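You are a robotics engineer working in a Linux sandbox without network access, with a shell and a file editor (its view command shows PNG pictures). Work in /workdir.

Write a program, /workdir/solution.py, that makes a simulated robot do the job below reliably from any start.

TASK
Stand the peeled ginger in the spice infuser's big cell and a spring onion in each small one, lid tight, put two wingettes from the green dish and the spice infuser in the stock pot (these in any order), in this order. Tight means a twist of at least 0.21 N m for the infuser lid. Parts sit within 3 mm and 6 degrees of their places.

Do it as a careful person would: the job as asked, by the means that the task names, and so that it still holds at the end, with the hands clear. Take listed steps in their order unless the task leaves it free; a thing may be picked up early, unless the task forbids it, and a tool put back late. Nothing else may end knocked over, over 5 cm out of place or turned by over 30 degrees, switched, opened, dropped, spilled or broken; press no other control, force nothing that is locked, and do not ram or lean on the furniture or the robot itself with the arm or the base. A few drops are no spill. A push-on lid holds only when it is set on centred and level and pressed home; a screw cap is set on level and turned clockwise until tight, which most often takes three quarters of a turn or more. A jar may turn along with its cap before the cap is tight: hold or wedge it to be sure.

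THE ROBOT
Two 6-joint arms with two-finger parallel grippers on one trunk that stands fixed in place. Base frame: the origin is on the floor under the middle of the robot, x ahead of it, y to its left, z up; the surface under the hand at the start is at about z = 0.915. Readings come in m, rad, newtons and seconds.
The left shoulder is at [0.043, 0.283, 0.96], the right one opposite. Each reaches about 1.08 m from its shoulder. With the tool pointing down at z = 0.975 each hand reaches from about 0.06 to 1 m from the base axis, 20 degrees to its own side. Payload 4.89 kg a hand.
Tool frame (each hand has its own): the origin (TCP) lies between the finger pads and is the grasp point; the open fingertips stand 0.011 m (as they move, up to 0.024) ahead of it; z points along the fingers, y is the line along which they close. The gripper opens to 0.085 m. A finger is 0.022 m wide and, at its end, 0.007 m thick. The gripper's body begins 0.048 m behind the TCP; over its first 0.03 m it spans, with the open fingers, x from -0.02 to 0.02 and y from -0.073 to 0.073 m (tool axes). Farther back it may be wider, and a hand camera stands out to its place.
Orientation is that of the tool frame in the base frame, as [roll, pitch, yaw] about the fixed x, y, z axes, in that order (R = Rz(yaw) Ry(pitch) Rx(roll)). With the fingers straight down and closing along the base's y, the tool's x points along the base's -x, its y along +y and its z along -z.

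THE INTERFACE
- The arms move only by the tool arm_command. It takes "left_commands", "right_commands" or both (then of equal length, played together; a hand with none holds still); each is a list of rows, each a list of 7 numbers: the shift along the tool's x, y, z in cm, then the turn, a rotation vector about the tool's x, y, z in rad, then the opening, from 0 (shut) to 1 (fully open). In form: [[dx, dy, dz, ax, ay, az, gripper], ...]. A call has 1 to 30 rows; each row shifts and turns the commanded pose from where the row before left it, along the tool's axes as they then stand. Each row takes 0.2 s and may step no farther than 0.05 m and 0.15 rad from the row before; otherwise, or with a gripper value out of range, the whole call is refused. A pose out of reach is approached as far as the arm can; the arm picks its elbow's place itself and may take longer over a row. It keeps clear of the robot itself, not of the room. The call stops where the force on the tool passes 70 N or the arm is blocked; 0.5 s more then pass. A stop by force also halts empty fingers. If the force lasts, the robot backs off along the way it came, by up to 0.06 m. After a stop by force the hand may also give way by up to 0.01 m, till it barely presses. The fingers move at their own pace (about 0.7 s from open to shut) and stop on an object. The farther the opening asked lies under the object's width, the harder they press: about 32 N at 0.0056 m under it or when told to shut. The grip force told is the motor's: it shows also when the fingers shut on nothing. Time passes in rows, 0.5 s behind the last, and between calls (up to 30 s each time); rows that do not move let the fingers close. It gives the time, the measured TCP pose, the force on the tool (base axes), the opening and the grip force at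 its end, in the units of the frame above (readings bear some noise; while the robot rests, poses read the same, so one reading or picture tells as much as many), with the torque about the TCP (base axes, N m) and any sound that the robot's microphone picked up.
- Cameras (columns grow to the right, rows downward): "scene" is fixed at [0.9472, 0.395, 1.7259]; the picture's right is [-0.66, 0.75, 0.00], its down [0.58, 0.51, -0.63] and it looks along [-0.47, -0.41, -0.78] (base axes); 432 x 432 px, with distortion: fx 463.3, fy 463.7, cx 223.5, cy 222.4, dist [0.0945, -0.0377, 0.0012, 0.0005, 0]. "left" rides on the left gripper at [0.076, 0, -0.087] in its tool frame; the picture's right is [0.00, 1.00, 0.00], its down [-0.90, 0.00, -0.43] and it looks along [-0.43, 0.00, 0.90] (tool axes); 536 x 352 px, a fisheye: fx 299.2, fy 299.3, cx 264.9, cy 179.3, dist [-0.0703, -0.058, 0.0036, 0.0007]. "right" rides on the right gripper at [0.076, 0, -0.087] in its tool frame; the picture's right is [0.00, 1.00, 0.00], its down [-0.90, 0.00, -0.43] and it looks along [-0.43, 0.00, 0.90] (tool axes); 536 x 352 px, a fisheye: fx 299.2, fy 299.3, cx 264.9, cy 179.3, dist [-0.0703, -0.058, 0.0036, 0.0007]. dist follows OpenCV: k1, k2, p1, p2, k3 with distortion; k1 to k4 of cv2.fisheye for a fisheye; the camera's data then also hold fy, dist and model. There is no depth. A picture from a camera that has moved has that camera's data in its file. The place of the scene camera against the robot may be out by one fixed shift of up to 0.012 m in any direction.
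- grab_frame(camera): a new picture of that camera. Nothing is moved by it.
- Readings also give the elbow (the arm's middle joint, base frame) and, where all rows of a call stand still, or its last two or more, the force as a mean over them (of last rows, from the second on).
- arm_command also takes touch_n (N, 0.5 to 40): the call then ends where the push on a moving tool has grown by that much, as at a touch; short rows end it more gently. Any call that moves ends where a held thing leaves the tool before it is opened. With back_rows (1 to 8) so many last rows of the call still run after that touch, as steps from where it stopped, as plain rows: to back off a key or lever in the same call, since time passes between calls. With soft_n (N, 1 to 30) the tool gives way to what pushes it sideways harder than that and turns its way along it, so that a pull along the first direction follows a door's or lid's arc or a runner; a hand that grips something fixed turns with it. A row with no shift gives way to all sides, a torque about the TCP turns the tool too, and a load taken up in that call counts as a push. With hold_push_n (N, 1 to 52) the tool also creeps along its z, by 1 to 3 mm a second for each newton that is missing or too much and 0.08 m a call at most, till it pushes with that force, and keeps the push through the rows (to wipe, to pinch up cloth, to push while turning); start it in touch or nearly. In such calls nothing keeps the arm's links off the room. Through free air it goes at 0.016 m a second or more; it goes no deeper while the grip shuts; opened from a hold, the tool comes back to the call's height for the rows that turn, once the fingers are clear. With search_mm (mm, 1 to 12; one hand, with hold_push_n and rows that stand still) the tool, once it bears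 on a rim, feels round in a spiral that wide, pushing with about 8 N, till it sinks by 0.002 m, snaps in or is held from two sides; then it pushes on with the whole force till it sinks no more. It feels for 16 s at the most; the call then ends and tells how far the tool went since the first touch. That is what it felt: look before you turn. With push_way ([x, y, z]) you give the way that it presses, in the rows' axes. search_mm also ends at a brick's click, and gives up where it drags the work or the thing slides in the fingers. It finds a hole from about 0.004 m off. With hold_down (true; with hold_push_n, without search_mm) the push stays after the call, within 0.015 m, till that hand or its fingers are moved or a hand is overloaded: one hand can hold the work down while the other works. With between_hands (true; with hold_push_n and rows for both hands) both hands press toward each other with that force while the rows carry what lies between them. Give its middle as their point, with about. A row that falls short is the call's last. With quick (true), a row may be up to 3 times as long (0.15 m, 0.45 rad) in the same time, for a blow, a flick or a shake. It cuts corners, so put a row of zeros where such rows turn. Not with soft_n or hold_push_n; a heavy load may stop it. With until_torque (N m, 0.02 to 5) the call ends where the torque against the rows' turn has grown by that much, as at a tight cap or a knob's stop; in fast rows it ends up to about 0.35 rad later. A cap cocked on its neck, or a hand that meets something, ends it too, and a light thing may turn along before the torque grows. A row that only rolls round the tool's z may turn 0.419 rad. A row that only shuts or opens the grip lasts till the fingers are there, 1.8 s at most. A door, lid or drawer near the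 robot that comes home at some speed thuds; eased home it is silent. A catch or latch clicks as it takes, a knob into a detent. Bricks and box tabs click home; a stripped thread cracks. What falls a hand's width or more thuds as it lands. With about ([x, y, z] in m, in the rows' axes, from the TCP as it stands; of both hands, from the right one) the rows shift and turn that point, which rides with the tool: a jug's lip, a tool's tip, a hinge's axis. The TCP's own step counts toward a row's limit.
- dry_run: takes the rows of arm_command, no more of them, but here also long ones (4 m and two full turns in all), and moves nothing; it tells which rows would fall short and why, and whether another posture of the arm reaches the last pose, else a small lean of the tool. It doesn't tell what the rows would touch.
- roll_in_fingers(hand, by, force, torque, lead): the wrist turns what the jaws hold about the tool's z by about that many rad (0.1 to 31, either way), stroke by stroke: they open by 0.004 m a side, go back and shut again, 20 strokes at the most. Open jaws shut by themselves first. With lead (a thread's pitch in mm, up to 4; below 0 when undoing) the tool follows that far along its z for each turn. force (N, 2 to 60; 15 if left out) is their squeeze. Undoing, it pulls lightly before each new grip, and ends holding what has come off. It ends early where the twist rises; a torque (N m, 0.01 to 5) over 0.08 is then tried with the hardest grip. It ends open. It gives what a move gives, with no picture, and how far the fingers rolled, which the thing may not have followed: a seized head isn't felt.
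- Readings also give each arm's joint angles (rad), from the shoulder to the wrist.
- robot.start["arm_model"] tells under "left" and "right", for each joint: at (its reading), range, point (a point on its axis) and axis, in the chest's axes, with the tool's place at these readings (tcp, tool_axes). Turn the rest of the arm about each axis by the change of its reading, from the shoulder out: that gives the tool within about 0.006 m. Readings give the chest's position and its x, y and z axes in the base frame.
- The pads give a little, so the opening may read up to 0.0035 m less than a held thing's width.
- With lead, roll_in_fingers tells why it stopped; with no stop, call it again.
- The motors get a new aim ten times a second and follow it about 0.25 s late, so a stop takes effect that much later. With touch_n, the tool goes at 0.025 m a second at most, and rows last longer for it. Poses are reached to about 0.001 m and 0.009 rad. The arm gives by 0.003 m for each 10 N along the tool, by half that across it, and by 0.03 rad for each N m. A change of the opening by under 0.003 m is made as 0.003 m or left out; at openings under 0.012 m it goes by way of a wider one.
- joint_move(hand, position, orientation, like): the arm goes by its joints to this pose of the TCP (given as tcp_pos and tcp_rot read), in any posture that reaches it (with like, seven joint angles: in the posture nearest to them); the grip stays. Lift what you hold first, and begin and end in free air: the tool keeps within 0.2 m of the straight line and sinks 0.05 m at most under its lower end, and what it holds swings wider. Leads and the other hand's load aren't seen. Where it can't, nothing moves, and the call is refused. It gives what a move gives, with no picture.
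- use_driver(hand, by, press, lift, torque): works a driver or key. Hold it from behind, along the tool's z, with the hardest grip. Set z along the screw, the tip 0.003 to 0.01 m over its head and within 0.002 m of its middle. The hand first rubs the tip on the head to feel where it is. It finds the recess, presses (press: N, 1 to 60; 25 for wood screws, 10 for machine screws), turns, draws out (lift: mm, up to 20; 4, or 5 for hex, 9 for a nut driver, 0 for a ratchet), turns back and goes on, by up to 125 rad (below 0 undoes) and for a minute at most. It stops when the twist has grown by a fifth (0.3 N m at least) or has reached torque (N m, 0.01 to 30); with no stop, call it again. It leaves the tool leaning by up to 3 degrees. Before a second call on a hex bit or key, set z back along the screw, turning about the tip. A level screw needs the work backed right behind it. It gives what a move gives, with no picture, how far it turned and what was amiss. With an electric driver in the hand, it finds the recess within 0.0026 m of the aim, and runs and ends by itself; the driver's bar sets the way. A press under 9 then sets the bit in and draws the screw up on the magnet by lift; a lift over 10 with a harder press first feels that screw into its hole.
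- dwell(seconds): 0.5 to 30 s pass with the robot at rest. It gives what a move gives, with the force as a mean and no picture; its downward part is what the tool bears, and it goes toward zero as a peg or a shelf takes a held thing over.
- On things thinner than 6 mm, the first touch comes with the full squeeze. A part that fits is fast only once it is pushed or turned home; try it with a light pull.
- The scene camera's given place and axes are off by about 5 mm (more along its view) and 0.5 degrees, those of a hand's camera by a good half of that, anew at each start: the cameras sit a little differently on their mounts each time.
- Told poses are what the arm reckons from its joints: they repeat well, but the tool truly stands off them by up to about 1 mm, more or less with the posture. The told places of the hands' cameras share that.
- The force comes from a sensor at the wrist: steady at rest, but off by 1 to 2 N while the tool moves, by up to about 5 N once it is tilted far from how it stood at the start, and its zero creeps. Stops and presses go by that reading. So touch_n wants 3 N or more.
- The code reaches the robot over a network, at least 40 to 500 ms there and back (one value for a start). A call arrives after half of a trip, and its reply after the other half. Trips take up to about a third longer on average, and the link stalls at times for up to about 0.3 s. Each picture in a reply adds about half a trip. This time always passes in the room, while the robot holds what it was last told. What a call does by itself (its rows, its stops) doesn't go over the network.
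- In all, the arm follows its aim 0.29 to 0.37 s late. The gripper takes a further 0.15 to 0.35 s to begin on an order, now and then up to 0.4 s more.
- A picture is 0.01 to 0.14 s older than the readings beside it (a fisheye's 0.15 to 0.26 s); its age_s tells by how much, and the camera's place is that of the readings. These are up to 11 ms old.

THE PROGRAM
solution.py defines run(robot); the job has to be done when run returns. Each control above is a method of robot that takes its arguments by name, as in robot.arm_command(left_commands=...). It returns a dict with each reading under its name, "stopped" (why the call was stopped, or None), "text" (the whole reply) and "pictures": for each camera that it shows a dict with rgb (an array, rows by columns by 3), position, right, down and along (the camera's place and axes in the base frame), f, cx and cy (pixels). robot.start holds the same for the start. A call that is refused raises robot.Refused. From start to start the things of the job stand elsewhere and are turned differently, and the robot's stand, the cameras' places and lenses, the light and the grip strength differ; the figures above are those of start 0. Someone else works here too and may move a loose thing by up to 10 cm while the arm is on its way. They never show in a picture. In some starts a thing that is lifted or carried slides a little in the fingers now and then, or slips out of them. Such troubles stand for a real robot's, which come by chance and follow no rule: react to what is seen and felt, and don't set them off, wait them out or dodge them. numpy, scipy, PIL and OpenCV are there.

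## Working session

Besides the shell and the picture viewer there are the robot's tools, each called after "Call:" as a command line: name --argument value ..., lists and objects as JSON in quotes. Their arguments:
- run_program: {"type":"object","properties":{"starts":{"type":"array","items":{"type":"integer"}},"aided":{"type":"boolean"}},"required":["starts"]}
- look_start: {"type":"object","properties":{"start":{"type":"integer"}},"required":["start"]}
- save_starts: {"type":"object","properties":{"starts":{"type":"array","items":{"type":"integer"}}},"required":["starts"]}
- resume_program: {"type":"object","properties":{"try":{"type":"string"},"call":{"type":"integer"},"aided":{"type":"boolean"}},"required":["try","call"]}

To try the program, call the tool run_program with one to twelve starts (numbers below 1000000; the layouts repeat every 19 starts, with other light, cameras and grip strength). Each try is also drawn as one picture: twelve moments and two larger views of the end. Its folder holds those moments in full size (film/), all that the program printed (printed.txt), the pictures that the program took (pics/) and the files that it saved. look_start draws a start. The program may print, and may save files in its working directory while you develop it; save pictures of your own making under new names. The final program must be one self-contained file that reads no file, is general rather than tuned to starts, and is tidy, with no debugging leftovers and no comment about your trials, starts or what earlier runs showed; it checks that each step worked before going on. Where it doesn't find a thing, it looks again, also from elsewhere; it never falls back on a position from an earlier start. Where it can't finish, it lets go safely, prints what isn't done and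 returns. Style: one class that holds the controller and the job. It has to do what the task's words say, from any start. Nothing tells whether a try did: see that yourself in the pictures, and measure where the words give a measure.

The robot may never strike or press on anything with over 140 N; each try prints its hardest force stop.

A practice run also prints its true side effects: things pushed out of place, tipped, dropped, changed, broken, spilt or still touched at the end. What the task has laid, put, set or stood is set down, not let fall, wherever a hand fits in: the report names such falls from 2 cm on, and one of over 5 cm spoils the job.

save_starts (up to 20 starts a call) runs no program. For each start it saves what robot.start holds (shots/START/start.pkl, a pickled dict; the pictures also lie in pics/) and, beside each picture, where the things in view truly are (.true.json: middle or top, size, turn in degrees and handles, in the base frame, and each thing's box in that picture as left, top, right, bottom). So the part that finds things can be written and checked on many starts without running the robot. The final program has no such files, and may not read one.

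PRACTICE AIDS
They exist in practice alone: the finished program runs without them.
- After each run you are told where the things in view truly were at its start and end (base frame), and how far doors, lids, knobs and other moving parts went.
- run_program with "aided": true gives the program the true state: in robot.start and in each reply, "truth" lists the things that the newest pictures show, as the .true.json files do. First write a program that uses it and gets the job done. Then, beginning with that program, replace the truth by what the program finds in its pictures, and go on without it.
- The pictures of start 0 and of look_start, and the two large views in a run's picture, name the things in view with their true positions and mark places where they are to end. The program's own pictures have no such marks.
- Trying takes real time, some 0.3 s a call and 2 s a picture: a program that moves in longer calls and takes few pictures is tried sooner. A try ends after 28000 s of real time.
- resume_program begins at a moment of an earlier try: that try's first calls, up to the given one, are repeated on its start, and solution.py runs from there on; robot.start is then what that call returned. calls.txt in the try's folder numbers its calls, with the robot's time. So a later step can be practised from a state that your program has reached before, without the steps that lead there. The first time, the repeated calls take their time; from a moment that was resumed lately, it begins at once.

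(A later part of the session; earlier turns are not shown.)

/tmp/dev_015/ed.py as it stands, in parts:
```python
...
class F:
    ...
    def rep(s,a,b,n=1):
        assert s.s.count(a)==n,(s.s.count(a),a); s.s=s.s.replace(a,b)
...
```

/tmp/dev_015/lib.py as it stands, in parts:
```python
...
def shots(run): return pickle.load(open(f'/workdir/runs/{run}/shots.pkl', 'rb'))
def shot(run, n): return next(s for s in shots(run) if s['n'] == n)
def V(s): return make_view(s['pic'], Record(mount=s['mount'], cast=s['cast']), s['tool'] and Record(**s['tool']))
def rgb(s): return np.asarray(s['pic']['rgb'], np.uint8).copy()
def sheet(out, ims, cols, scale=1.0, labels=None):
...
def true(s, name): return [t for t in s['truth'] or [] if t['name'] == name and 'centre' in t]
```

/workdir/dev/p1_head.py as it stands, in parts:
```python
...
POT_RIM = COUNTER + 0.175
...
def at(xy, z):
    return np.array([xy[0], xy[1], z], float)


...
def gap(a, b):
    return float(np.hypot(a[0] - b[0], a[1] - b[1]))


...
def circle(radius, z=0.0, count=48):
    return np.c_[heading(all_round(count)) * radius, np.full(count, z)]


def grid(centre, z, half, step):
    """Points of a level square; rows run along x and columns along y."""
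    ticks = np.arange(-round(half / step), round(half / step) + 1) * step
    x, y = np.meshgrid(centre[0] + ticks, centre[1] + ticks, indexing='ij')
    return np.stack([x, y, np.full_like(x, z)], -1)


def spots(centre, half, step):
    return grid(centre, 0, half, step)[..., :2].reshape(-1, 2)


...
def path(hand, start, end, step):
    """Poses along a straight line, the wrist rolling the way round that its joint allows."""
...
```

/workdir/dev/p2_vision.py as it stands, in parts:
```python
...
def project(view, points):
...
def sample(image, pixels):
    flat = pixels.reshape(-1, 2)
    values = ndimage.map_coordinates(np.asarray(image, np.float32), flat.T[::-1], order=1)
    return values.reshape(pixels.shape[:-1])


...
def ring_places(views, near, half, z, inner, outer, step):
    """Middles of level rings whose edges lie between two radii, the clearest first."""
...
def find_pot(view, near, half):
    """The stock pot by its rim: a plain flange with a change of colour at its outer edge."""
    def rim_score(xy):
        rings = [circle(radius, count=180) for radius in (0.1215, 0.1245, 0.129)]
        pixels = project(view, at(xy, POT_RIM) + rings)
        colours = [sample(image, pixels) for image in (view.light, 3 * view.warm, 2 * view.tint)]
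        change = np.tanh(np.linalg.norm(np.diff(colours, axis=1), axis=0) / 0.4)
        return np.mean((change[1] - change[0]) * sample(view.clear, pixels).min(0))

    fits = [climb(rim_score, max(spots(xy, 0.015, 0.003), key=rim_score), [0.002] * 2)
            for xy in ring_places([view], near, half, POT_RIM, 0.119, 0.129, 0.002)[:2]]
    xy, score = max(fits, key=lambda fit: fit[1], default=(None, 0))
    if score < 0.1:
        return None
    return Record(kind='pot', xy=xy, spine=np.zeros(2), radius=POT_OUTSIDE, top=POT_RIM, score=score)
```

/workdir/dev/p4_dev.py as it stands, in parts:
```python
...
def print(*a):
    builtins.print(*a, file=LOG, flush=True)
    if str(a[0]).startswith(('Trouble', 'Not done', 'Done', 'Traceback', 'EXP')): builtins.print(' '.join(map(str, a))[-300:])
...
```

```bash
cd /workdir && sed -n 1,330p dev/p3_job.py
```

```text
# ---------------------------------------------------------------- the controller and the job

class Cook:
    """Drives both arms through the job. A step that fails raises RuntimeError and is redone."""

    def __init__(self, robot):
        self.robot = robot
        self.reading = robot.start
        self.aim = {hand: self.tool(hand) for hand in HANDS}
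        self.load = dict.fromkeys(HANDS)
        self.tuning = {camera: Record(mount=np.zeros(6), cast=np.zeros(2))
                       for camera in (*HANDS, 'scene')}
        self.things = []
        self.board = self.dish = self.bench = None
        self.rings = []
        self.in_pot = []

    # ------------------------------------------------------------ moving

    def tool(self, hand):
        return Record(position=np.array(self.reading[f'{hand}_tcp_pos'], float),
                      axes=Rotation.from_euler('xyz', self.reading[f'{hand}_tcp_rot']).as_matrix(),
                      opening=self.reading[f'{hand}_grip_width'])

    def play(self, hand, poses, **options):
        """Step through the poses. Returns False if a touch or twist that was asked for ended it."""
        aim = self.aim[hand]
        grip = float(np.clip(aim.opening / WIDE_OPEN, 0, 1))
        for first in range(0, len(poses), 30):
            part = [(aim.position, aim.axes)] + poses[first:first + 30]
            rows = [[*((end - start) @ axes * 100).tolist(), *turn_between(axes, new).tolist(), grip]
                    for (start, axes), (end, new) in zip(part, part[1:])]
            self.reading = self.robot.arm_command(**{f'{hand}_commands': rows}, **options)
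            aim.position, aim.axes = part[-1]
            if self.reading['stopped']:
                break
        tool, stopped = self.tool(hand), self.reading['stopped']
        # Rows are relative, so the aim is tracked here and drawn gently toward the readings.
        if 'hold_push_n' in options:
            tool.position[2] -= ARM_GIVE * self.reading[f'{hand}_force'][2]
        if stopped or 'hold_push_n' in options:
            aim.position = at(aim.position, tool.position[2])
        shift, turn = tool.position - aim.position, turn_between(aim.axes, tool.axes)
        astray = np.linalg.norm(shift) > 0.004 or np.linalg.norm(turn) > 0.03
        share = 1.0 if astray or 'measured' in (stopped or '') else 0.2
        aim.position, aim.axes = aim.position + share * shift, aim.axes @ turned(share * turn)
        if stopped and 'asked' not in stopped and len(poses) > 1:
            raise RuntimeError(stopped)
        return not stopped

    def move(self, hand, *legs, **options):
        """Follow straight legs, each as (position, axes, length of a row), pausing at corners."""
        last, poses = (self.aim[hand].position, self.aim[hand].axes), []
        for position, axes, step in legs:
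            if np.allclose(position, last[0], atol=1e-4) and np.allclose(axes, last[1], atol=1e-3):
                continue
            poses += poses[-1:] + path(hand, last, (position, axes), step)
            last = poses[-1]
        return self.play(hand, poses or [last], **options)

    def go(self, hand, position, axes):
        """Cross to a pose, rising as far as it takes to clear what stands on the way."""
        aim, balls = self.aim[hand], self.balls(hand)
        ends = [(aim.position, aim.axes), (position, axes)]
        wanted = np.min([clearances(hand, balls, *end, self.things) for end in ends], 0)
        wanted = np.clip(wanted - 0.003, 0, 0.016)
        lowest = min(max(aim.position[2], position[2]), 1.25 if self.load[hand] else CRUISE)
        for height in np.arange(lowest, 1.26, 0.015):
            start, end = [(within_reach(hand, at(place, max(place[2], height)), turn), turn)
                          for place, turn in ends]
            if all((clearances(hand, balls, *pose, self.things) > wanted).all()
                   for pose in path(hand, start, end, 0.01)):
                break
        step = 0.025 if self.load[hand] else 0.04
        self.move(hand, (*start, 0.015), (*end, step), (position, axes, 0.02))
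        self.check_load(hand)

    def lower(self, hand, position, axes, touch=4, careful=0.012):
        """Go straight down to a pose, slowly at the end. Returns how far above it a touch came."""
        top = self.aim[hand].position[2]
        self.move(hand, (at(position, top), axes, 0.005),
                  (at(position, min(position[2] + careful, top)), axes, 0.005),
                  (position, axes, 0.002), touch_n=touch)
        return self.tool(hand).position[2] - position[2]

    def rise(self, hand, by):
        self.move(hand, (self.aim[hand].position + UP * by, self.aim[hand].axes, 0.012))

    def park(self, hand):
        home = np.array([0.36, 0.4 if hand == 'left' else -0.4, 1.16])
        if np.linalg.norm(self.aim[hand].position - home) > 0.01:
            self.go(hand, home, tool_axes(0.0))

    def make_room_for(self, hand):
        self.park('right' if hand == 'left' else 'left')

    def azimuth(self, hand, xy):
        return posture(hand, at(xy, CRUISE), tool_axes(0.0)).azimuth

    def choose(self, hand, options, ignore=None):
        """The best of the options, with a liking for those that need little turning."""
        for option in options:
            option.cost += 0.1 * np.linalg.norm(option.axes - self.aim[hand].axes)
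        return best_option(hand, options, [thing for thing in self.things if thing is not ignore])

    # ------------------------------------------------------------ looking

    def ground(self, xy):
        if inset(self.board, xy) > 0:
            return BOARD
        return DISH_FLOOR if inset(self.dish, xy) > 0 else COUNTER

    def known(self, kind):
        return next((thing for thing in self.things if thing.kind == kind), None)

    def note(self, thing):
        """Remember where a thing is, in place of what was known of it."""
        reach = 0.022 if thing.kind in (*PIECES, 'wingette') else np.inf
        self.things = [thing] + [other for other in self.things
                                 if other.kind != thing.kind or gap(other.xy, thing.xy) > reach]
        return thing

    def forget(self, thing):
        self.note(thing)
        del self.things[0]

    def look(self, camera):
        picture = self.robot.grab_frame(camera=camera)['pictures'][camera]
        return make_view(picture, self.tuning[camera], self.tool(camera) if camera in HANDS else None)

    def balance(self, camera, view, middle, half):
        """Set the camera's white balance by the counter, in this view and from now on."""
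        cast = find_cast(view, grid(middle, COUNTER, half, half / 25))
        self.tuning[camera].cast += cast
        view.warm, view.tint = view.warm - cast[0], view.tint - cast[1]

    def look_at(self, hand, target, distance, turn=0.0):
        """View a point from above, from as near to that distance and direction as the arm can."""
        options = []
        wanted = yaw_and_lean(self.aim[hand].axes)[0] + turn
        back = at(heading(self.azimuth(hand, target)), 0)
        for yaw, lean, short in product(all_round(12), (0.26, 0.5, 0.0), (0.0, 0.05, 0.1, 0.2)):
            axes = tool_axes(yaw, -lean * heading(yaw))
            position = target - axes @ (HAND_CAMERA + np.array([-0.26, 0, 0.97]) * distance)
            options.append(Record(positions=[position - short * back], axes=axes,
                                  balls=hand_balls(WIDE_OPEN),
                                  cost=30 * short + 3 * abs(lean - 0.26) + 0.3 * abs(wrap(yaw - wanted))))
        option = self.choose(hand, options)
        if option is None:
            raise RuntimeError('a place to look from is out of reach')
        self.make_room_for(hand)
        self.aim[hand].opening = WIDE_OPEN
        self.go(hand, option.positions[0], option.axes)
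        return self.look(hand)

    def spot(self, view, kind, near, half):
        """Note the things of that kind round a place in the view, and return the nearest."""
        if kind in PIECES:
            infuser = self.known('infuser')
            found = [piece for piece in find_pieces(view, kind, self.ground)
                     if infuser is None or gap(piece.xy, infuser.xy) > 0.03]
        elif kind == 'wingette':
            pot = self.known('pot')
            found = [wingette for wingette in find_wingettes(view, near, half, self.ground)
                     if gap(wingette.xy, pot.xy) > pot.radius and wingette.xy[1] > pot.xy[1]]
        elif kind == 'infuser':
            found = [find_infuser(view, near, half)]
        elif kind == 'lid':
            found = [find_lid([view], near, half, self.ground(near))]
        else:
            lid = find_lid([view], near, half, LID_TIGHT)
            found = [lid and make_thing(kind, at(lid.xy, COUNTER), np.eye(3))]
        found = [self.note(thing) for thing in found if thing]
        return min((thing for thing in found if gap(thing.xy, near) < 1.5 * half),
                   key=lambda thing: gap(thing.xy, near), default=None)

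    def seek(self, hand, kind, *likely):
        """Look for a thing at the likely places, then all over the work area from two sides."""
        places = [*likely, self.board.xy, self.bench, self.dish.xy,
                  (self.bench + self.known('pot').xy) / 2, self.bench + [0, 0.2],
                  (self.board.xy + self.known('pot').xy) / 2]
        for (distance, turn), place in product([(0.26, 0.0), (0.3, 1.6)], places):
            view = self.look_at(hand, at(place, BOARD), distance, turn)
            thing = self.spot(view, kind, place, 0.13)
            if thing:
                return thing
        raise RuntimeError(f'the {kind} is not to be seen')

    def view_board(self, *likely):
        """Find the board and the dish from high above, and return that view."""
        for middle in [*likely, *spots((0.6, 0.1), 0.12, 0.12)]:
            view = self.look_at('left', at(middle, COUNTER), 0.4)
            self.balance('left', view, middle, 0.25)
            board, dish = find_slab(view, 'board'), find_slab(view, 'dish') or self.dish
            if board and dish:
                self.board, self.dish = board, dish
                return view
        raise RuntimeError('the board or the dish is not to be seen')

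    def view_pot(self):
        """Find the pot from high above. Returns that view and the pot."""
        places = [thing.xy for thing in self.things if thing.kind == 'pot']
        places += [self.board.xy + aside for aside in product((0.12, 0, 0.24), (-0.38, -0.26))]
        for turn, place in product((0.0, 1.0), places):
            for _ in range(2):
                view = self.look_at('right', at(place, POT_FLOOR), 0.41, turn)
                pot = find_pot(view, place, 0.12)
                if pot is None:
                    break
                if gap(pot.xy, place) < 0.04:
                    return view, self.note(pot)
                place = pot.xy
        raise RuntimeError('the pot is not to be seen')

    def survey(self):
        """Find the board, the dish, the pot, what stands round them, and room to work in."""
        self.park('right')
        scene = self.look('scene')
        self.balance('scene', scene, (0.65, 0.15), 0.25)
        self.dish = find_slab(scene, 'dish')
        views = [scene, self.view_board(*[self.dish.xy - [0.14, 0.1]] if self.dish else [])]
        self.things = list(filter(None, [find_pot(scene, self.board.xy + [0.1, -0.35], 0.25),
                                         find_canister(views, self.dish.xy)]))
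        self.rings = ring_places(views, self.board.xy, 0.3, RIM, 0.022, 0.029, 0.0015)[:4]
        _, pot = self.view_pot()
        self.bench = np.array([min(pot.xy[0] - 0.31, self.board.xy[0] - 0.18), 0.0])

    def calibrate(self, hand):
        """Find how the hand's camera sits on its mount, from views of the bare counter."""
        self.make_room_for(hand)
        views, azimuth = [], self.azimuth(hand, self.bench)
        self.aim[hand].opening = WIDE_OPEN
        for x, y, z, yaw, lean in [(0.0, 0.08, 0.16, 0.7, 0.0), (-0.02, -0.08, 0.15, 0.7, -0.3),
                                   (0.04, 0.0, 0.12, -0.9, 0.2), (-0.02, 0.0, 0.125, -2.4, 0.0),
                                   (0.0, 0.05, 0.13, -1.6, 0.0), (0.03, -0.04, 0.14, 0.0, 0.0)]:
            self.go(hand, at(self.bench + [x, y], COUNTER + z),
                    tool_axes(azimuth + yaw, lean * heading(azimuth + yaw)))
            views.append(self.look(hand))
            mount = find_mount(views, self.bench) if len(views) >= 4 else None
            if mount is not None:
                self.tuning[hand].mount += mount
                break
        self.balance(hand, views[0], self.bench, 0.1)

    def check_cameras(self):
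        self.calibrate('right')
        self.calibrate('left')

    def take_stock(self):
        """See anew where the small things on and round the board are."""
        view = self.look_at('left', at(self.board.xy, BOARD), 0.26)
        for kind in (*PIECES, 'lid'):
            self.things = [thing for thing in self.things
                           if thing.kind != kind or gap(thing.xy, self.board.xy) > 0.13]
            self.spot(view, kind, self.board.xy, 0.13)

    # ------------------------------------------------------------ gripping

    def balls(self, hand):
        if self.load[hand]:
            return loaded_balls(self.load[hand])
        return hand_balls(max(self.aim[hand].opening, self.tool(hand).opening))

    def set_fingers(self, hand, opening):
        self.aim[hand].opening = opening
        self.move(hand)

    def holds(self, hand, width):
        squeeze = self.reading[f'{hand}_grasp_force']
        return squeeze > 2 and abs(self.tool(hand).opening - width) < 0.007

    def check_load(self, hand):
        load = self.load[hand]
        if load and not self.holds(hand, load.width):
            raise RuntimeError(f'the {load.kind} slipped out of the fingers')

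    def grip(self, hand, width, gently=False):
        for opening in 0.9 * width - np.array([0.002, 0.0055]) if gently else (0.0, 0.0):
            self.set_fingers(hand, opening)
            if self.holds(hand, width) and self.reading[f'{hand}_grasp_force'] > 6:
                return
        raise RuntimeError('the fingers did not get a hold')

    def let_go(self, hand, by=0.012):
        opening = min(self.tool(hand).opening + by, WIDE_OPEN)
        self.load[hand] = None
        for _ in range(3):
            self.set_fingers(hand, opening)
            if self.tool(hand).opening > opening - 0.004:
                return

    def plan_grasp(self, hand, thing, cost=None):
        options = grasps(thing)
        for option in options if cost else ():
            option.cost += cost(option)
        return self.choose(hand, options, ignore=thing)

    def pick(self, hand, thing, cost=None):
        """Look at the thing from close by until it is where it was expected, then grip it."""
        self.make_room_for(hand)
        settled = False
        for _ in range(6):
            grasp = self.plan_grasp(hand, thing, cost)
            if grasp is None:
                raise RuntimeError(f'the {hand} hand cannot get at the {thing.kind}')
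            position, lookout = grasp.positions
            if settled and np.allclose(grasp.axes, self.aim[hand].axes, atol=0.2):
                break
            self.aim[hand].opening = grasp.opening
            self.go(hand, lookout, grasp.axes)
            self.forget(thing)
            seen = self.spot(self.look(hand), thing.kind, thing.xy, 0.025)
            settled = seen is not None and gap(seen.xy, thing.xy) < 0.008
            thing = seen or self.seek(hand, thing.kind, thing.xy)
        else:
            raise RuntimeError(f'the {thing.kind} does not stay in one place')
        short = self.lower(hand, position, grasp.axes)
        if short > 0.005:
            raise RuntimeError(f'the fingers met something on their way to the {thing.kind}')
        if self.reading['stopped']:
            self.rise(hand, 0.002)
        self.grip(hand, grasp.width, gently=thing.kind in (*PIECES, 'wingette'))
        self.forget(thing)
        position[2] = self.tool(hand).position[2]
        self.load[hand] = load_of(grasp)
        return self.load[hand]

    def free_places(self, kind):
        """Places where a thing may be set down, the handiest first."""
        if kind == 'wingette':
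```

```bash
cd /workdir && sed -n 331,660p dev/p3_job.py; cat dev/p4_dev.py
```

```text
            places = [xy for xy in spots(self.board.xy, 0.06, 0.02) if inset(self.board, xy) > 0.042]
        else:
            places = [self.bench + [x, y] for x in (0, -0.03, 0.03) for y in np.arange(-4, 8) * 0.03]
            places = [xy for xy in places if inset(self.board, xy) < -0.05]
        return sorted(places, key=lambda xy: gap(xy, self.bench))

    def set_down(self, hand, cost=lambda yaw: 0.0):
        """Stand the load on a free place and let go of it."""
        load, options = self.load[hand], []
        for xy, yaw in product(self.free_places(load.kind), wrap(all_round(16))):
            foot = at(xy, self.ground(xy))
            position, axes = placing(load, foot, yaw)
            crowd = sum(max(0.05 + thing.radius - gap(xy, thing.xy), 0) for thing in self.things)
            options.append(Record(positions=[position, position + UP * 0.05], axes=axes, foot=foot,
                                  balls=self.balls(hand),
                                  cost=10 * gap(xy, self.bench) + 100 * crowd + cost(yaw)))
        option = self.choose(hand, options)
        if option is None:
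            raise RuntimeError(f'there is no room for the {load.kind}')
        self.go(hand, option.positions[0] + UP * 0.022, option.axes)
        self.lower(hand, option.positions[0] - UP * 0.006, option.axes, touch=3, careful=0.018)
        self.check_load(hand)
        self.let_go(hand, 0.016)
        self.rise(hand, 0.04)
        return self.note(make_thing(load.kind, option.foot, option.axes @ load.axes))

    def seat(self, hand, position, axes, depth):
        """Lower the load into a fit of that depth; where it lands on an edge, feel round."""
        for shift in np.vstack([np.zeros(3), circle(0.0014, count=6)[[0, 3, 1, 4, 2, 5]],
                                circle(0.0028, count=4)]):
            self.move(hand, (at(position + shift, self.aim[hand].position[2]), axes, 0.005),
                      (position + shift + UP * max(depth - 0.01, 0), axes, 0.0015),
                      (position + shift, axes, 0.004), touch_n=3)
            self.check_load(hand)
            short = self.tool(hand).position[2] - position[2]
            if short < 0.45 * depth:
                return
            self.rise(hand, 0.004)
            if short > depth + 0.003:
                break
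        raise RuntimeError(f'the {self.load[hand].kind} does not go into its place')

    # ------------------------------------------------------------ filling the infuser

    def bring_infuser(self):
        """Stand the infuser on the free counter, where both hands can get at it."""
        self.take_stock()
        infuser = self.seek('left', 'infuser', *self.rings)
        azimuth = self.azimuth('left', self.bench)

        def unturnable(grasp):
            roll = wrap(yaw_and_lean(grasp.axes)[0] - grasp.thing.yaw - azimuth)
            return max(abs(roll) - 2.6, 0)

        self.pick('left', infuser, unturnable)
        self.set_down('left', cost=abs)

    def view_infuser(self):
        """A close view of the open infuser, and its pose in that view."""
        for _ in range(3):
            infuser = self.known('infuser')
            yaw = self.azimuth('left', infuser.xy) + 0.6
            self.aim['left'].opening = WIDE_OPEN
            self.go('left', at(infuser.xy + 0.05 * heading(yaw), RIM + 0.05), tool_axes(yaw))
            view = self.look('left')
            seen = self.spot(view, 'infuser', infuser.xy, 0.02)
            if seen:
                return view, seen
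            self.seek('left', 'infuser', infuser.xy)
        raise RuntimeError('the infuser does not stay in one place')

    def fill(self, infuser, cell):
        """Fetch a piece and stand it in the cell."""
        piece = self.known(cell.kind) or self.seek('left', cell.kind)
        azimuth = self.azimuth('left', infuser.xy)

        def unturnable(grasp):
            roll = wrap(yaw_and_lean(grasp.axes)[0] - grasp.thing.yaw + infuser.yaw - azimuth)
            return 5.0 * (cell.kind == 'ginger' and abs(roll) > 2.7)

        load = self.pick('left', piece, unturnable)
        if load.axes[2, 2] > -0.999:
            load = self.pick('left', self.set_down('left'), unturnable)
        if cell.kind == 'onion':
            load.axes = tool_axes(cell.bearing).T
        position, axes = placing(load, at(cell_place(infuser, cell), RIM + 0.011), infuser.yaw)
        self.go('left', position - 0.024 * axes[:, 0], axes)
        view = self.look('left')
        foot, seen = find_foot(view, load), self.spot(view, 'infuser', infuser.xy, 0.02)
        if foot is None or seen is None or gap(seen.xy, infuser.xy) > 0.005:
            raise RuntimeError(f'the {cell.kind} or the infuser is not where it should be')
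        load.foot, seen.yaw = foot, infuser.yaw
        position, axes = placing(load, at(cell_place(seen, cell), RIM), seen.yaw)
        deepest = at(position, RIM + 0.002 + fingertip(load.width))
        self.seat('left', deepest, axes, position[2] - deepest[2])
        self.let_go('left')
        self.rise('left', 0.02)

    def fill_infuser(self):
        for _ in range(len(CELLS) + 3):
            view, infuser = self.view_infuser()
            empty = [cell for cell in CELLS if not cell_content(view, infuser, cell)]
            if not empty:
                return
            self.fill(infuser, empty[0])
        raise RuntimeError('a cell is still empty')

    # ------------------------------------------------------------ closing it

    def twist(self, by, step, **options):
        """Turn the left hand about its own axis, clockwise as seen from above."""
        aim = self.aim['left']
        angles = np.linspace(0, by, int(abs(by) / step) + 2)[1:]
        return self.play('left', [(aim.position, aim.axes @ turned(UP * a)) for a in angles], **options)

    def put_lid_on(self):
        """Set the lid on the infuser and run it down the thread by its knob."""
        if self.known('closed infuser'):
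            return
        _, infuser = self.view_infuser()
        load = self.pick('left', self.known('lid') or self.seek('left', 'lid'))
        if -LID_RADIUS - 0.005 < inset(self.board, self.aim['left'].position) < 0.008:
            load = self.pick('left', self.set_down('left'))
        axes = tool_axes(self.azimuth('left', infuser.xy) + 2.6)
        self.go('left', at(infuser.xy, RIM + 0.013) - axes @ (load.foot + [0.05, 0, 0]), axes)
        view = self.look('left')
        foot = view.tool.position + view.tool.axes @ load.foot
        lid = find_lid([view], foot, 0.006, foot[2])
        infuser = self.spot(view, 'infuser', infuser.xy, 0.02)
        if lid is None or infuser is None:
            raise RuntimeError('the lid or the infuser is not where it should be')
        load.foot = (lid.foot - view.tool.position) @ view.tool.axes
        self.seat('left', at(infuser.xy, LID_LOOSE - 0.001) - axes @ load.foot, axes, 0.007)
        self.load['left'] = None
        self.forget(infuser)
        self.note(make_thing('closed infuser', infuser.foot, np.eye(3)))
        self.twist(5.2, 0.25, hold_push_n=10, until_torque=0.25)
        self.rise('left', 10 * ARM_GIVE)
        self.let_go('left')
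        self.twist(-5.2, 0.3)
        self.grip('left', 2 * KNOB_RADIUS)
        self.twist(4.4, 0.25, hold_push_n=12, until_torque=0.25)
        self.rise('left', 12 * ARM_GIVE)
        self.let_go('left')
        self.rise('left', 0.04)

    def view_closed(self, closed, yaw):
        """Where the closed infuser stands, seen from close above; None if it has gone."""
        self.aim['left'].opening = WIDE_OPEN
        self.go('left', at(closed.xy + 0.01 * heading(yaw), closed.top + 0.055), tool_axes(yaw))
        return self.spot(self.look('left'), closed.kind, closed.xy, 0.02)

    def twist_home(self, closed, yaw):
        """Turn the lid by its skirt, stroke by stroke, until it bears the twist."""
        closed = self.view_closed(closed, yaw)
        if closed is None:
            raise RuntimeError('the lid is not where it should be')
        axes = self.aim['left'].axes
        for _ in range(14):
            if self.lower('left', at(closed.xy, LID_TIGHT + 0.0195), axes, touch=6) > 0.003:
                raise RuntimeError('the left hand met something beside the lid')
            idle = self.reading['left_moment'][2]
            self.grip('left', 2 * LID_RADIUS)
            self.twist(0.7, 0.04, until_torque=TIGHT)
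            self.twist(0.1, 0.03)
            borne = self.reading['left_moment'][2] - idle
            if borne > TIGHT:
                return print(f'The lid bears a twist of {borne:.2f} N m.')
            self.let_go('left', 0.02)
        raise RuntimeError('the lid does not come tight')

    def tighten(self):
        """Hold the infuser from the side with the right hand while the left twists the lid."""
        closed = self.known('closed infuser')
        closed = (self.view_closed(closed, -np.pi / 2)
                  or self.view_closed(self.seek('left', closed.kind, closed.xy), -np.pi / 2))
        if closed is None:
            raise RuntimeError('the infuser does not stay in one place')
        if gap(closed.xy, self.bench) > 0.045:
            self.pick('left', closed)
            closed = self.set_down('left')
        self.go('left', at(closed.xy + [0, 0.16], CRUISE + 0.05), tool_axes(-np.pi / 2))
        azimuth = 0.0
        for _ in range(20):
            axes = tool_axes(azimuth - np.pi / 2, 1.31 * heading(azimuth + np.pi / 2))
            position = at(closed.xy, COUNTER + 0.033) - 0.005 * axes[:, 2]
            azimuth = posture('right', position, axes).azimuth
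        upright = position + [-0.03, -0.15, 0.16], tool_axes(azimuth - np.pi / 2)
        self.aim['right'].opening = WIDE_OPEN
        self.go('right', *upright)
        try:
            self.go('right', position + UP * 0.085, axes)
            if self.lower('right', position, axes, touch=7) > 0.003:
                raise RuntimeError('the right hand met something beside the infuser')
            self.grip('right', 2 * SHAPES['infuser'].radii[0])
            self.twist_home(closed, azimuth - np.pi / 2 + 0.4)
        finally:
            self.let_go('left', 0.02)
            self.rise('left', 0.07)
            self.let_go('right', WIDE_OPEN)
            self.park('left')
            self.rise('right', 0.1)
            self.go('right', *upright)

    # ------------------------------------------------------------ the pot

    def lower_into_pot(self, option, low_enough):
        """Go down from over the rim until the load rests. Returns its height over the floor."""
        bottom, hover, *_ = option.positions
        if not self.move('right', (hover, option.axes, 0.005), touch_n=6):
            return np.inf
        self.lower('right', bottom - UP * 0.005, option.axes, careful=0.06)
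        nestle = np.vstack([circle(0.002, count=10), circle(0.004, count=12), np.zeros((4, 3))])
        for _ in range(2):
            if self.tool('right').position[2] > bottom[2] + low_enough:
                middle = at(bottom, self.aim['right'].position[2])
                self.play('right', [(middle + shift, option.axes) for shift in nestle],
                          hold_push_n=5)
        self.check_load('right')
        return self.tool('right').position[2] - bottom[2]

    def put_in_pot(self, heap, ways, limits):
        """Let go of the load where it comes to rest low in the pot; limits holds one height a try."""
        load, pot, tried = self.load['right'], self.known('pot'), []
        for limit in limits:
            option = self.choose('right', [option for axes in ways
                                           for option in pot_options(pot, load, axes, heap, tried)])
            if option is None:
                break
            _, hover, *_, top = option.positions
            self.go('right', top, option.axes)
            self.look('right')
            try:
                if self.lower_into_pot(option, limits[0] - 0.007) < limit:
                    self.let_go('right')
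                    self.in_pot.append(load.kind)
                    return
            finally:
                self.move('right', *[(place, option.axes, 0.012) for place in (hover, top)
                                     if place[2] > self.aim['right'].position[2]])
            tried.append(option.xy)
        raise RuntimeError(f'there is no room for the {load.kind} in the pot')

    def stow_wingettes(self):
        """Lay two wingettes in the pot; the left hand brings those that lie too far to the board."""
        while self.in_pot.count('wingette') < 2:
            view, pot = self.view_pot()
            wingette = self.known('wingette') or self.seek('left', 'wingette', self.dish.xy)
            if inset(self.dish, wingette.xy) > 0 or not self.plan_grasp('right', wingette):
                self.pick('left', wingette)
                azimuth = self.azimuth('right', self.board.xy)
                wingette = self.set_down('left', cost=lambda yaw: abs(wrap(yaw - azimuth, np.pi)))
            self.pick('right', wingette)
            ways = [tool_axes(*way) for way in product(all_round(18), spots((0, 0), 0.36, 0.18))]
            self.put_in_pot(heap_in_pot(view, pot), ways, (0.033, 0.037, 0.041, 0.045, 0.049))

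    def stow_infuser(self):
        """Stand the infuser on the pot's floor, where the least meat lies."""
        view, pot = self.view_pot()
        if 'closed infuser' in self.in_pot:
            return
        heap, model = heap_in_pot(view, pot), make_thing('closed infuser', np.zeros(3), np.eye(3))
        best = self.choose('right', [option for grasp in grasps(model)
                                     for option in pot_options(pot, load_of(grasp), grasp.axes, heap)])
        if best is None:
            raise RuntimeError('the pot is out of reach')
        closed = self.known(model.kind) or self.seek('right', model.kind, self.bench)
        load = self.pick('right', closed, lambda grasp: 1000 * abs(grasp.axes - best.axes)[2, 0])
        ways = [turned(UP * yaw) @ load.axes.T for yaw in all_round(24)]
        self.put_in_pot(heap, ways, (0.011, 0.011, 0.011, 0.018, 0.03))
        self.view_pot()

    # ------------------------------------------------------------ the whole job

    def free_hands(self):
        """Set down what is still held, or see where it has fallen, and draw both hands back."""
        for hand in HANDS:
            load, position = self.load[hand], self.tool(hand).position
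            if load and self.holds(hand, load.width):
                self.rise(hand, 0.02)
                self.set_down(hand)
            elif load or position[2] < CRUISE:
                self.let_go(hand, 0.016)
                self.rise(hand, max(CRUISE - position[2], 0))
                if load:
                    self.trace(hand, load.kind, position[:2])
            self.park(hand)

    def trace(self, hand, kind, xy):
        """Look for what slipped out of the fingers there; if it fell in the pot, it stays."""
        view = self.look_at(hand, at(xy, COUNTER), 0.26)
        if not self.spot(view, kind, xy, 0.1) and gap(xy, self.known('pot').xy) < POT_OUTSIDE:
            self.in_pot.append(kind)

    def attempt(self, step):
        """Do a step, after a failure with free hands and a fresh look. Tells if it worked."""
        for failures in range(8):
            try:
                if failures:
                    self.free_hands()
                if failures in (3, 6) and self.bench is not None:
                    self.view_board(self.board.xy)
                    self.take_stock()
                step()
                return True
            except (RuntimeError, ValueError, self.robot.Refused) as trouble:
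                print(f'Trouble: {trouble}.')
        return False

    def run(self):
        steps = [('finding the things', self.survey),
                 ('checking the cameras', self.check_cameras),
                 ('bringing the infuser', self.bring_infuser),
                 ('filling the infuser', self.fill_infuser),
                 ('putting the lid on', self.put_lid_on),
                 ('tightening the lid', self.tighten),
                 ('putting the wingettes in the pot', self.stow_wingettes),
                 ('putting the infuser in the pot', self.stow_infuser)]
        while steps and self.attempt(steps[0][1]):
            del steps[0]
        self.attempt(self.free_hands)
        print('Not done: ' + ', '.join(name for name, _ in steps) if steps else 'Done.')


def run(robot):
    Cook(robot).run()


import pickle, time, traceback, inspect
np.set_printoptions(precision=4, suppress=True, linewidth=200, legacy='1.25')
import builtins
LOG = open('log.txt', 'w')
def print(*a):
    builtins.print(*a, file=LOG, flush=True)
    if str(a[0]).startswith(('Trouble', 'Not done', 'Done', 'Traceback', 'EXP')): builtins.print(' '.join(map(str, a))[-300:])
class Rec:
    def __init__(s, robot):
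        s.r = robot; s.start = robot.start; s.Refused = robot.Refused; s.truth = robot.start.get('truth'); s.n = 0
    def __getattr__(s, name):
        def call(**kw):
            r = getattr(s.r, name)(**kw); s.n += 1
            if r.get('truth'): s.truth = r['truth']
            if name == 'grab_frame': s.pic = r['pictures'][kw['camera']]
            extra = [l for l in r['text'].split('\n') if l and not l.startswith(('left', 'right', 'chest', 'time', 'stopped in'))] if name != 'grab_frame' else []
            if extra: print('     TEXT', s.n, extra)
            return r
        return call
class Dev(Cook):
    shots = []; states = {}
    def say(s, *a): print(f'[{s.robot.n} {s.reading["time"]:.0f}s]', *a)
    def true(s, thing):
        name = {'ginger': 'peeled ginger piece', 'onion': 'spring onion piece', 'lid': 'infuser lid', 'infuser': 'spice infuser', 'closed infuser': 'spice infuser', 'wingette': 'wingette', 'pot': 'stock pot'}[thing.kind]
        T = [t for t in s.robot.truth or [] if t['name'] == name and 'centre' in t]
        if not T: return ''
        t = min(T, key=lambda t: gap(t['centre'], thing.xy))
        return f"err {np.round((thing.xy - t['centre'][:2]) * 1000, 1)} true z {t['centre'][2]} yaw {t.get('yaw')} tilt {t.get('tilt')}"
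    def look(s, camera):
        v = super().look(camera)
        s.shots.append(dict(pic=s.robot.pic, tool=v.tool and vars(v.tool), mount=s.tuning[camera].mount.copy(), cast=s.tuning[camera].cast.copy(), truth=s.robot.truth, cam=camera, n=s.robot.n,
            load=s.load.get(camera) and dict(vars(s.load[camera])), tag='/'.join(f.function for f in inspect.stack()[1:7] if f.function not in ('look_at', 'attempt', 'run', '<lambda>', 'inner'))))
        return v
    def spot(s, view, kind, near, half):
        t = super().spot(view, kind, near, half)
        s.say('  spot', kind, t and (t.xy, 'yaw', round(np.degrees(t.yaw)), 'tilt', round(t.tilt, 2), {k: round(float(getattr(t, k)), 4) for k in ('rim', 'dividers', 'score', 'misfit') if hasattr(t, k)}, s.true(t)))
        if kind == 'infuser' and t and not s.load['left']: print('        cells', [(lambda r: r and (round(r.off * 1000, 1), round(np.degrees(r.turn)), round(float(r.score), 2)))(cell_content(view, t, c)) for c in CELLS])
        return t
    def play(s, hand, poses, **o):
        try: return super().play(hand, poses, **o)
        finally:
            r = s.reading
            if o or r['stopped'] or len(poses) == 1:
                s.say('    ', hand, [f.function for f in inspect.stack()[1:3]], len(poses), o, 'off', np.round((s.tool(hand).position - poses[-1][0]) * 1000, 1), 'z', r[hand + '_tcp_pos'][2], 'F', r[hand + '_force'], 'Mz', r[hand + '_moment'][2], 'w', r[hand + '_grip_width'], r[hand + '_grasp_force'], (r['stopped'] or '')[10:75])
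            elif np.linalg.norm(s.tool(hand).position - poses[-1][0]) > 0.003: s.say('   SHORT', hand, s.tool(hand).position, poses[-1][0])
    def choose(s, hand, options, ignore=None):
        t = time.process_time(); o = super().choose(hand, options, ignore); f = inspect.stack()[1].function
        if f != 'look_at' or o is None: s.say('  choose', f, hand, o and (o.positions[0], yaw_and_lean(o.axes), 'cost', round(o.cost, 2), 'gap', round(clearances(hand, o.balls, o.positions[0], o.axes, [x for x in s.things if x is not ignore]).min(), 4)), f'{time.process_time() - t:.1f}s')
        return o
    def calibrate(s, hand):
        super().calibrate(hand); s.say('mount', hand, s.tuning[hand].mount * 1000, 'cast', s.tuning[hand].cast, [(t.kind, t.xy) for t in s.things], s.board.xy, s.dish.xy, s.bench)
    def seat(s, hand, position, axes, depth):
        s.say('  seat foot', s.load[hand].foot * 1000); super().seat(hand, position, axes, depth)
    def attempt(s, step):
        s.say('STEP', step.__name__)
        s.states[s.robot.n] = pickle.dumps({k: v for k, v in vars(s).items() if k not in ('robot', 'reading')})
        return super().attempt(step)
EXPS = {}
def run(robot):
    d = Dev(Rec(robot))
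    try:
        EXPS.get(round(robot.start['pictures']['scene']['position'][0], 4), Dev.run)(d)
        d.look('scene')
    except Exception: print(traceback.format_exc())
    pickle.dump(d.shots, open('shots.pkl', 'wb')); pickle.dump(d.states, open('states.pkl', 'wb'))
```

```bash
cd /workdir && cat dev/lib.py dev/ed.py dev/mk.sh dev/log.sh dev/step.sh; cat /tmp/a.py; cat dev/t_pot.py; ls runs | tail -40 | tr '\n' ' '; du -sh runs
```

```text
import pickle, sys, glob, os
import numpy as np, cv2
np.set_printoptions(precision=4, suppress=True, linewidth=200, legacy='1.25')
src = ''.join(open(f'/workdir/dev/{p}').read() for p in ('p1_head.py', 'p2_vision.py', 'p3_job.py'))
exec(compile(src, 'sol', 'exec'), globals())
def shots(run): return pickle.load(open(f'/workdir/runs/{run}/shots.pkl', 'rb'))
def shot(run, n): return next(s for s in shots(run) if s['n'] == n)
def V(s): return make_view(s['pic'], Record(mount=s['mount'], cast=s['cast']), s['tool'] and Record(**s['tool']))
def rgb(s): return np.asarray(s['pic']['rgb'], np.uint8).copy()
def sheet(out, ims, cols, scale=1.0, labels=None):
    ims = [cv2.resize(i, None, fx=scale, fy=scale, interpolation=cv2.INTER_AREA if scale < 1 else cv2.INTER_CUBIC) for i in ims]
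    h = max(i.shape[0] for i in ims); w = max(i.shape[1] for i in ims); rows = -(-len(ims) // cols)
    S = np.zeros((rows * h, cols * w, 3), np.uint8)
    for k, i in enumerate(ims):
        if i.ndim == 2: i = np.dstack([i] * 3)
        i = np.ascontiguousarray(i)
        if labels: cv2.putText(i, str(labels[k]), (3, 14), 0, 0.45, (255, 255, 0), 1)
        S[k // cols * h:k // cols * h + i.shape[0], k % cols * w:k % cols * w + i.shape[1]] = i
    cv2.imwrite(out, S[..., ::-1])
def true(s, name): return [t for t in s['truth'] or [] if t['name'] == name and 'centre' in t]
import re
class F:
    def __init__(s,n): s.p='/workdir/dev/'+{1:'p1_head.py',2:'p2_vision.py',3:'p3_job.py',4:'p4_dev.py'}[n]; s.s=open(s.p).read()
    def __enter__(s): return s
    def __exit__(s,t,*a):
        if t is None: open(s.p,'w').write(s.s)
    def rep(s,a,b,n=1):
        assert s.s.count(a)==n,(s.s.count(a),a); s.s=s.s.replace(a,b)
    def fn(s,name,new):
        m=re.search(r'^def '+name+r'\(.*?(?=^\n\n(def |# ---|class |\Z))',s.s,re.S|re.M)
        s.s=s.s[:m.start()]+(new.strip('\n')+'\n' if new else '')+s.s[m.end()+(0 if new else 2):]
    def me(s,name,new):
        m=re.search(r'^    def '+name+r'\(self.*?(?=^\n(    def |    # ---|\ndef ))',s.s,re.S|re.M)
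        s.s=s.s[:m.start()]+(new.strip('\n')+'\n' if new else '')+s.s[m.end()+(0 if new else 1):]
#!/bin/bash
cd /workdir
if [ "$1" = final ]; then cat dev/p1_head.py dev/p2_vision.py dev/p3_job.py > solution.py; else cat dev/p1_head.py dev/p2_vision.py dev/p3_job.py dev/p4_dev.py $2 > solution.py; fi
python3 -c "import ast;ast.parse(open('solution.py').read())" && python3 -m pyflakes solution.py 2>/dev/null; wc -l solution.py
#!/bin/bash
sed -n "$2p" /workdir/runs/$1/log.txt | sed "s/the force on the tool changed by as much as.*/TOUCH/; s/array//g; s/'//g; s/(left hand)://; s/(right hand)://; s/  */ /g; s/move, //" | cut -c1-200
#!/bin/bash
# step.sh run stepname
awk "/STEP/{f=0} /STEP $2/{f=1} f" /workdir/runs/$1/log.txt | sed "s/the force on the tool changed by as much as.*/TOUCH/; s/array//g; s/'//g; s/(left hand)://; s/(right hand)://; s/  */ /g; s/move, //; s/; the commanded.*//; s/[(),]//g; s/ Mz [-0-9.]*//; s/tilt 0.0 //; s/\b0\././g" | cut -c1-150
exec(open('dev/lib.py').read())
ims=[]
for run,n in (('27',136),('37',127)):
    s=shot('016_start'+run,n); v=V(s); d=np.array(true(s,'green dish')[0]['centre'])
    print([(w.xy,round(np.degrees(w.yaw)),round(w.score,2)) for w in find_wingettes(v,d[:2],0.13,lambda xy:DISH_FLOOR)],d); ims.append(rgb(s))
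E=[]
for d in sorted(glob.glob('runs/01[56]*')):
    for s in shots(os.path.basename(d)):
        if s['tag'].startswith('view_pot') and true(s,'stock pot'):
            c=np.array(true(s,'stock pot')[0]['centre'][:2]); v=V(s)
            for off in ([0.001,0.002],[-0.003,0.0005]):
                p=find_pot(v,c+off,0.12)
                e=gap(p.xy,c) if p else 1; E.append((e,p.score if p else 0))
                if e>0.004: 
                    print(d,s['n'],p and (p.xy-c,p.score),[(x-c).round(3) for x in ring_places([v],c+off,0.12,POT_RIM,0.119,0.129,0.002)[:3]])
                    if len(ims)<4: ims.append(rgb(s))
                    break
print(len(E),np.percentile(E,[0,10,50,90],axis=0).T)
sheet('/tmp/s.png',ims,2,0.85)
exec(open('/workdir/dev/lib.py').read())
import json
runs=sorted(sum([glob.glob(f'/workdir/runs/{p}*') for p in sys.argv[1:]],[]))
for r in runs:
    r=os.path.basename(r)
    for s in shots(r):
        if 'view_pot' in s['tag']:
            v=V(s); c=np.array(true(s,'stock pot')[0]['centre'][:2]); p=find_pot(v,c+0.02,0.12); print(r,s['n'],p and (((p.xy-c)*1000).round(1),round(p.score,2)))
if not runs:
  for n in range(39):
    st=pickle.load(open(f'/workdir/shots/{n}/start.pkl','rb'))
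    v=make_view(st['pictures']['scene'],Record(mount=np.zeros(6),cast=np.zeros(2)))
    T=[t for j in (n%19,n%19+19) for c in ('scene','left','right') for t in json.load(open(f'/workdir/shots/{j}/pics/000_{c}.true.json'))['things'] if 'centre' in t]
    W=np.mean(np.unique([t['centre'] for t in T if t['name']=='wingette'],axis=0),0)[:2]; c=np.round((W-[0.03,0.433]-[0.68,-0.217])/0.05)*0.05+[0.68,-0.217]
    p=find_pot(v,W+[-0.04,-0.45],0.25); print(n,p and (((p.xy-c)*1000).round(0).tolist(),round(p.score,2)),end='; ')
002_start2 003_start0 004_start1 005_start0 006_start0 007_start0 008_start0 009_start0 011_start0 012_start0 013_start2 014_start0 014_start11 014_start13 014_start16 014_start7 015_start19 015_start20 015_start22 015_start23 015_start24 015_start25 015_start27 015_start28 015_start29 015_start30 015_start31 015_start34 016_start22 016_start25 016_start26 016_start27 016_start28 016_start3 016_start31 016_start33 016_start36 016_start37 1.4G	runs
```

```bash
cd /workdir && cat > /tmp/e.py <<'EOF'
exec(open('dev/ed.py').read())
with F(2) as f:
    f.rep("max(spots(xy, 0.015, 0.003), key=rim_score), [0.002] * 2)", "max(spots(xy, 0.012, 0.0015), key=rim_score), [0.001] * 2)")
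EOF
python3 /tmp/e.py
cat > /tmp/a.py <<'EOF'
exec(open('dev/lib.py').read())
import time
E=[]
for d in sorted(glob.glob('runs/01[456]*')):
    for s in shots(os.path.basename(d)):
        if s['tag'].startswith('view_pot') and true(s,'stock pot'):
            c=np.array(true(s,'stock pot')[0]['centre'][:2]); v=V(s)
            for off in ([0.001,0.002],[-0.023,0.0105]):
                t=time.time(); p=find_pot(v,c+off,0.12); t=time.time()-t
                e=gap(p.xy,c) if p else 1; E.append((e,p.score if p else 0,t))
                if e>0.004: 
                    print(d,s['n'],p and (p.xy-c,p.score),[(x-c).round(3) for x in ring_places([v],c+off,0.12,POT_RIM,0.119,0.129,0.002)[:3]])
print(len(E),np.percentile(E,[0,10,50,90,100],axis=0).T)
EOF
python3 /tmp/a.py | head -40
```

```text
runs/015_start24 151 (array([ 0.0089, -0.0183]), 0.1948843151330948) [array([ 0.003, -0.004]), array([ 0.241, -0.01 ]), array([-0.029,  0.05 ])]
runs/015_start24 151 (array([ 0.01  , -0.0171]), 0.19343319535255432) [array([ 0.003, -0.004]), array([-0.029,  0.049]), array([ 0.103, -0.041])]
runs/015_start24 194 (array([ 0.0127, -0.0131]), 0.17924810945987701) [array([ 0.001, -0.002]), array([-0.223, -0.116]), array([0.107, 0.218])]
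runs/015_start24 194 (array([ 0.0127, -0.0131]), 0.17924810945987701) [array([ 0.001, -0.004]), array([-0.011, -0.047]), array([-0.143, -0.192])]
runs/015_start27 272 (array([ 0.0149, -0.0134]), 0.2668832242488861) [array([0.003, 0.   ]), array([ 0.111, -0.066]), array([ 0.247, -0.036])]
runs/015_start29 169 (array([ 0.0141, -0.014 ]), 0.1951771378517151) [array([ 0.005, -0.006]), array([ 0.085, -0.058]), array([ 0.093, -0.216])]
runs/015_start29 169 (array([ 0.0141, -0.0141]), 0.19524286687374115) [array([ 0.005, -0.005]), array([ 0.085, -0.06 ]), array([ 0.093, -0.216])]
runs/015_start31 226 (array([ 0.0174, -0.0081]), 0.20546120405197144) [array([ 0.007, -0.004]), array([ 0.159, -0.198]), array([-0.145,  0.192])]
runs/015_start34 151 (array([ 0.015 , -0.0117]), 0.22552278637886047) [array([ 0.003, -0.002]), array([ 0.015, -0.056]), array([-0.225, -0.11 ])]
runs/015_start34 151 (array([ 0.015 , -0.0117]), 0.22549358010292053) [array([ 0.003, -0.002]), array([ 0.015, -0.055]), array([0.095, 0.217])]
runs/016_start22 7 (array([ 0.009 , -0.0134]), 0.23276561498641968) [array([ 0.007, -0.004]), array([0.013, 0.044]), array([-0.231, -0.106])]
runs/016_start22 7 (array([ 0.009 , -0.0134]), 0.23277956247329712) [array([ 0.007, -0.004]), array([0.015, 0.043]), array([-0.231, -0.108])]
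runs/016_start22 168 (array([ 0.0133, -0.013 ]), 0.22210167348384857) [array([ 0.003, -0.004]), array([ 0.101, -0.032]), array([ 0.097, -0.06 ])]
runs/016_start22 168 (array([ 0.0133, -0.013 ]), 0.222115620970726) [array([ 0.001, -0.005]), array([ 0.101, -0.034]), array([ 0.097, -0.062])]
runs/016_start25 7 (array([0.0033, 0.003 ]), 0.36365678906440735) [array([0.009, 0.   ]), array([0.015, 0.05 ]), array([ 0.101, -0.042])]
runs/016_start25 7 (array([0.0033, 0.003 ]), 0.3637363910675049) [array([0.009, 0.001]), array([0.015, 0.049]), array([ 0.097, -0.044])]
runs/016_start26 7 (array([0.0007, 0.0043]), 0.25272467732429504) [array([ 0.011, -0.002]), array([ 0.095, -0.022]), array([-0.009, -0.046])]
runs/016_start26 7 (array([0.0008, 0.0043]), 0.25272995233535767) [array([ 0.013, -0.002]), array([ 0.097, -0.021]), array([-0.009, -0.045])]
runs/016_start27 17 (array([ 0.0145, -0.0093]), 0.21362189948558807) [array([ 0.003, -0.002]), array([ 0.243, -0.008]), array([ 0.101, -0.03 ])]
runs/016_start27 17 (array([ 0.0146, -0.0093]), 0.21360142529010773) [array([ 0.003, -0.002]), array([ 0.101, -0.029]), array([ 0.161, -0.18 ])]
runs/016_start28 7 (array([ 0.0173, -0.0115]), 0.20700480043888092) [array([ 0.007, -0.002]), array([ 0.167, -0.184]), array([ 0.231, -0.096])]
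runs/016_start28 7 (array([ 0.0173, -0.0115]), 0.20700684189796448) [array([ 0.007, -0.002]), array([ 0.167, -0.185]), array([-0.143,  0.192])]
runs/016_start3 7 (array([ 0.0087, -0.0119]), 0.2038870006799698) [array([-0.001, -0.004]), array([-0.227, -0.11 ]), array([0.009, 0.048])]
runs/016_start3 7 (array([ 0.0087, -0.0119]), 0.20388352870941162) [array([-0.001, -0.004]), array([-0.227, -0.109]), array([0.009, 0.047])]
runs/016_start31 7 (array([-0.0042,  0.0027]), 0.2533988058567047) [array([ 0.003, -0.002]), array([ 0.165, -0.188]), array([-0.071,  0.228])]
runs/016_start31 7 (array([-0.0042,  0.0027]), 0.2533988058567047) [array([ 0.003, -0.004]), array([ 0.165, -0.187]), array([-0.139,  0.192])]
runs/016_start37 7 (array([-0.0042,  0.0109]), 0.16947492957115173) [array([0.003, 0.006]), array([ 0.097, -0.028]), array([ 0.151, -0.174])]
runs/016_start37 7 (array([-0.0042,  0.0108]), 0.16947296261787415) [array([0.005, 0.005]), array([ 0.099, -0.03 ]), array([ 0.151, -0.174])]
286 [[0.0002 0.0005 0.0015 0.0031 0.0208]
 [0.1695 0.2247 0.2633 0.3376 0.3913]
 [0.4745 0.5181 0.5878 0.7622 0.9406]]
```

```bash
cd /workdir && cat > /tmp/b.py <<'EOF'
exec(open('dev/lib.py').read())
ims=[];pol=[]
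for run,n in (('015_start27',272),('016_start22',168),('016_start37',7),('015_start24',194)):
    s=shot(run,n); v=V(s); c=np.array(true(s,'stock pot')[0]['centre'][:2])
    P=grid(c,POT_RIM,0.17,0.001); px=project(v,P); im=np.uint8(np.dstack([sample(rgb(s)[...,k],px) for k in range(3)]))[::-1,::-1]
    ims.append(im)
    R=np.arange(0.095,0.15,0.0004); P=np.array([at(c,POT_RIM)+circle(r,count=341) for r in R]); px=project(v,P)
    im=np.uint8(np.dstack([sample(rgb(s)[...,k],px) for k in range(3)]))
    for r in (0.11,0.12,0.13): im[int(round((r-0.095)/0.0004)),::8]=(255,0,0)
    pol.append(im)
sheet('/tmp/s.png',[np.vstack(x) for x in zip(ims,pol)],4,1.0)
EOF
python3 /tmp/b.py
```

```text
(no output)
```

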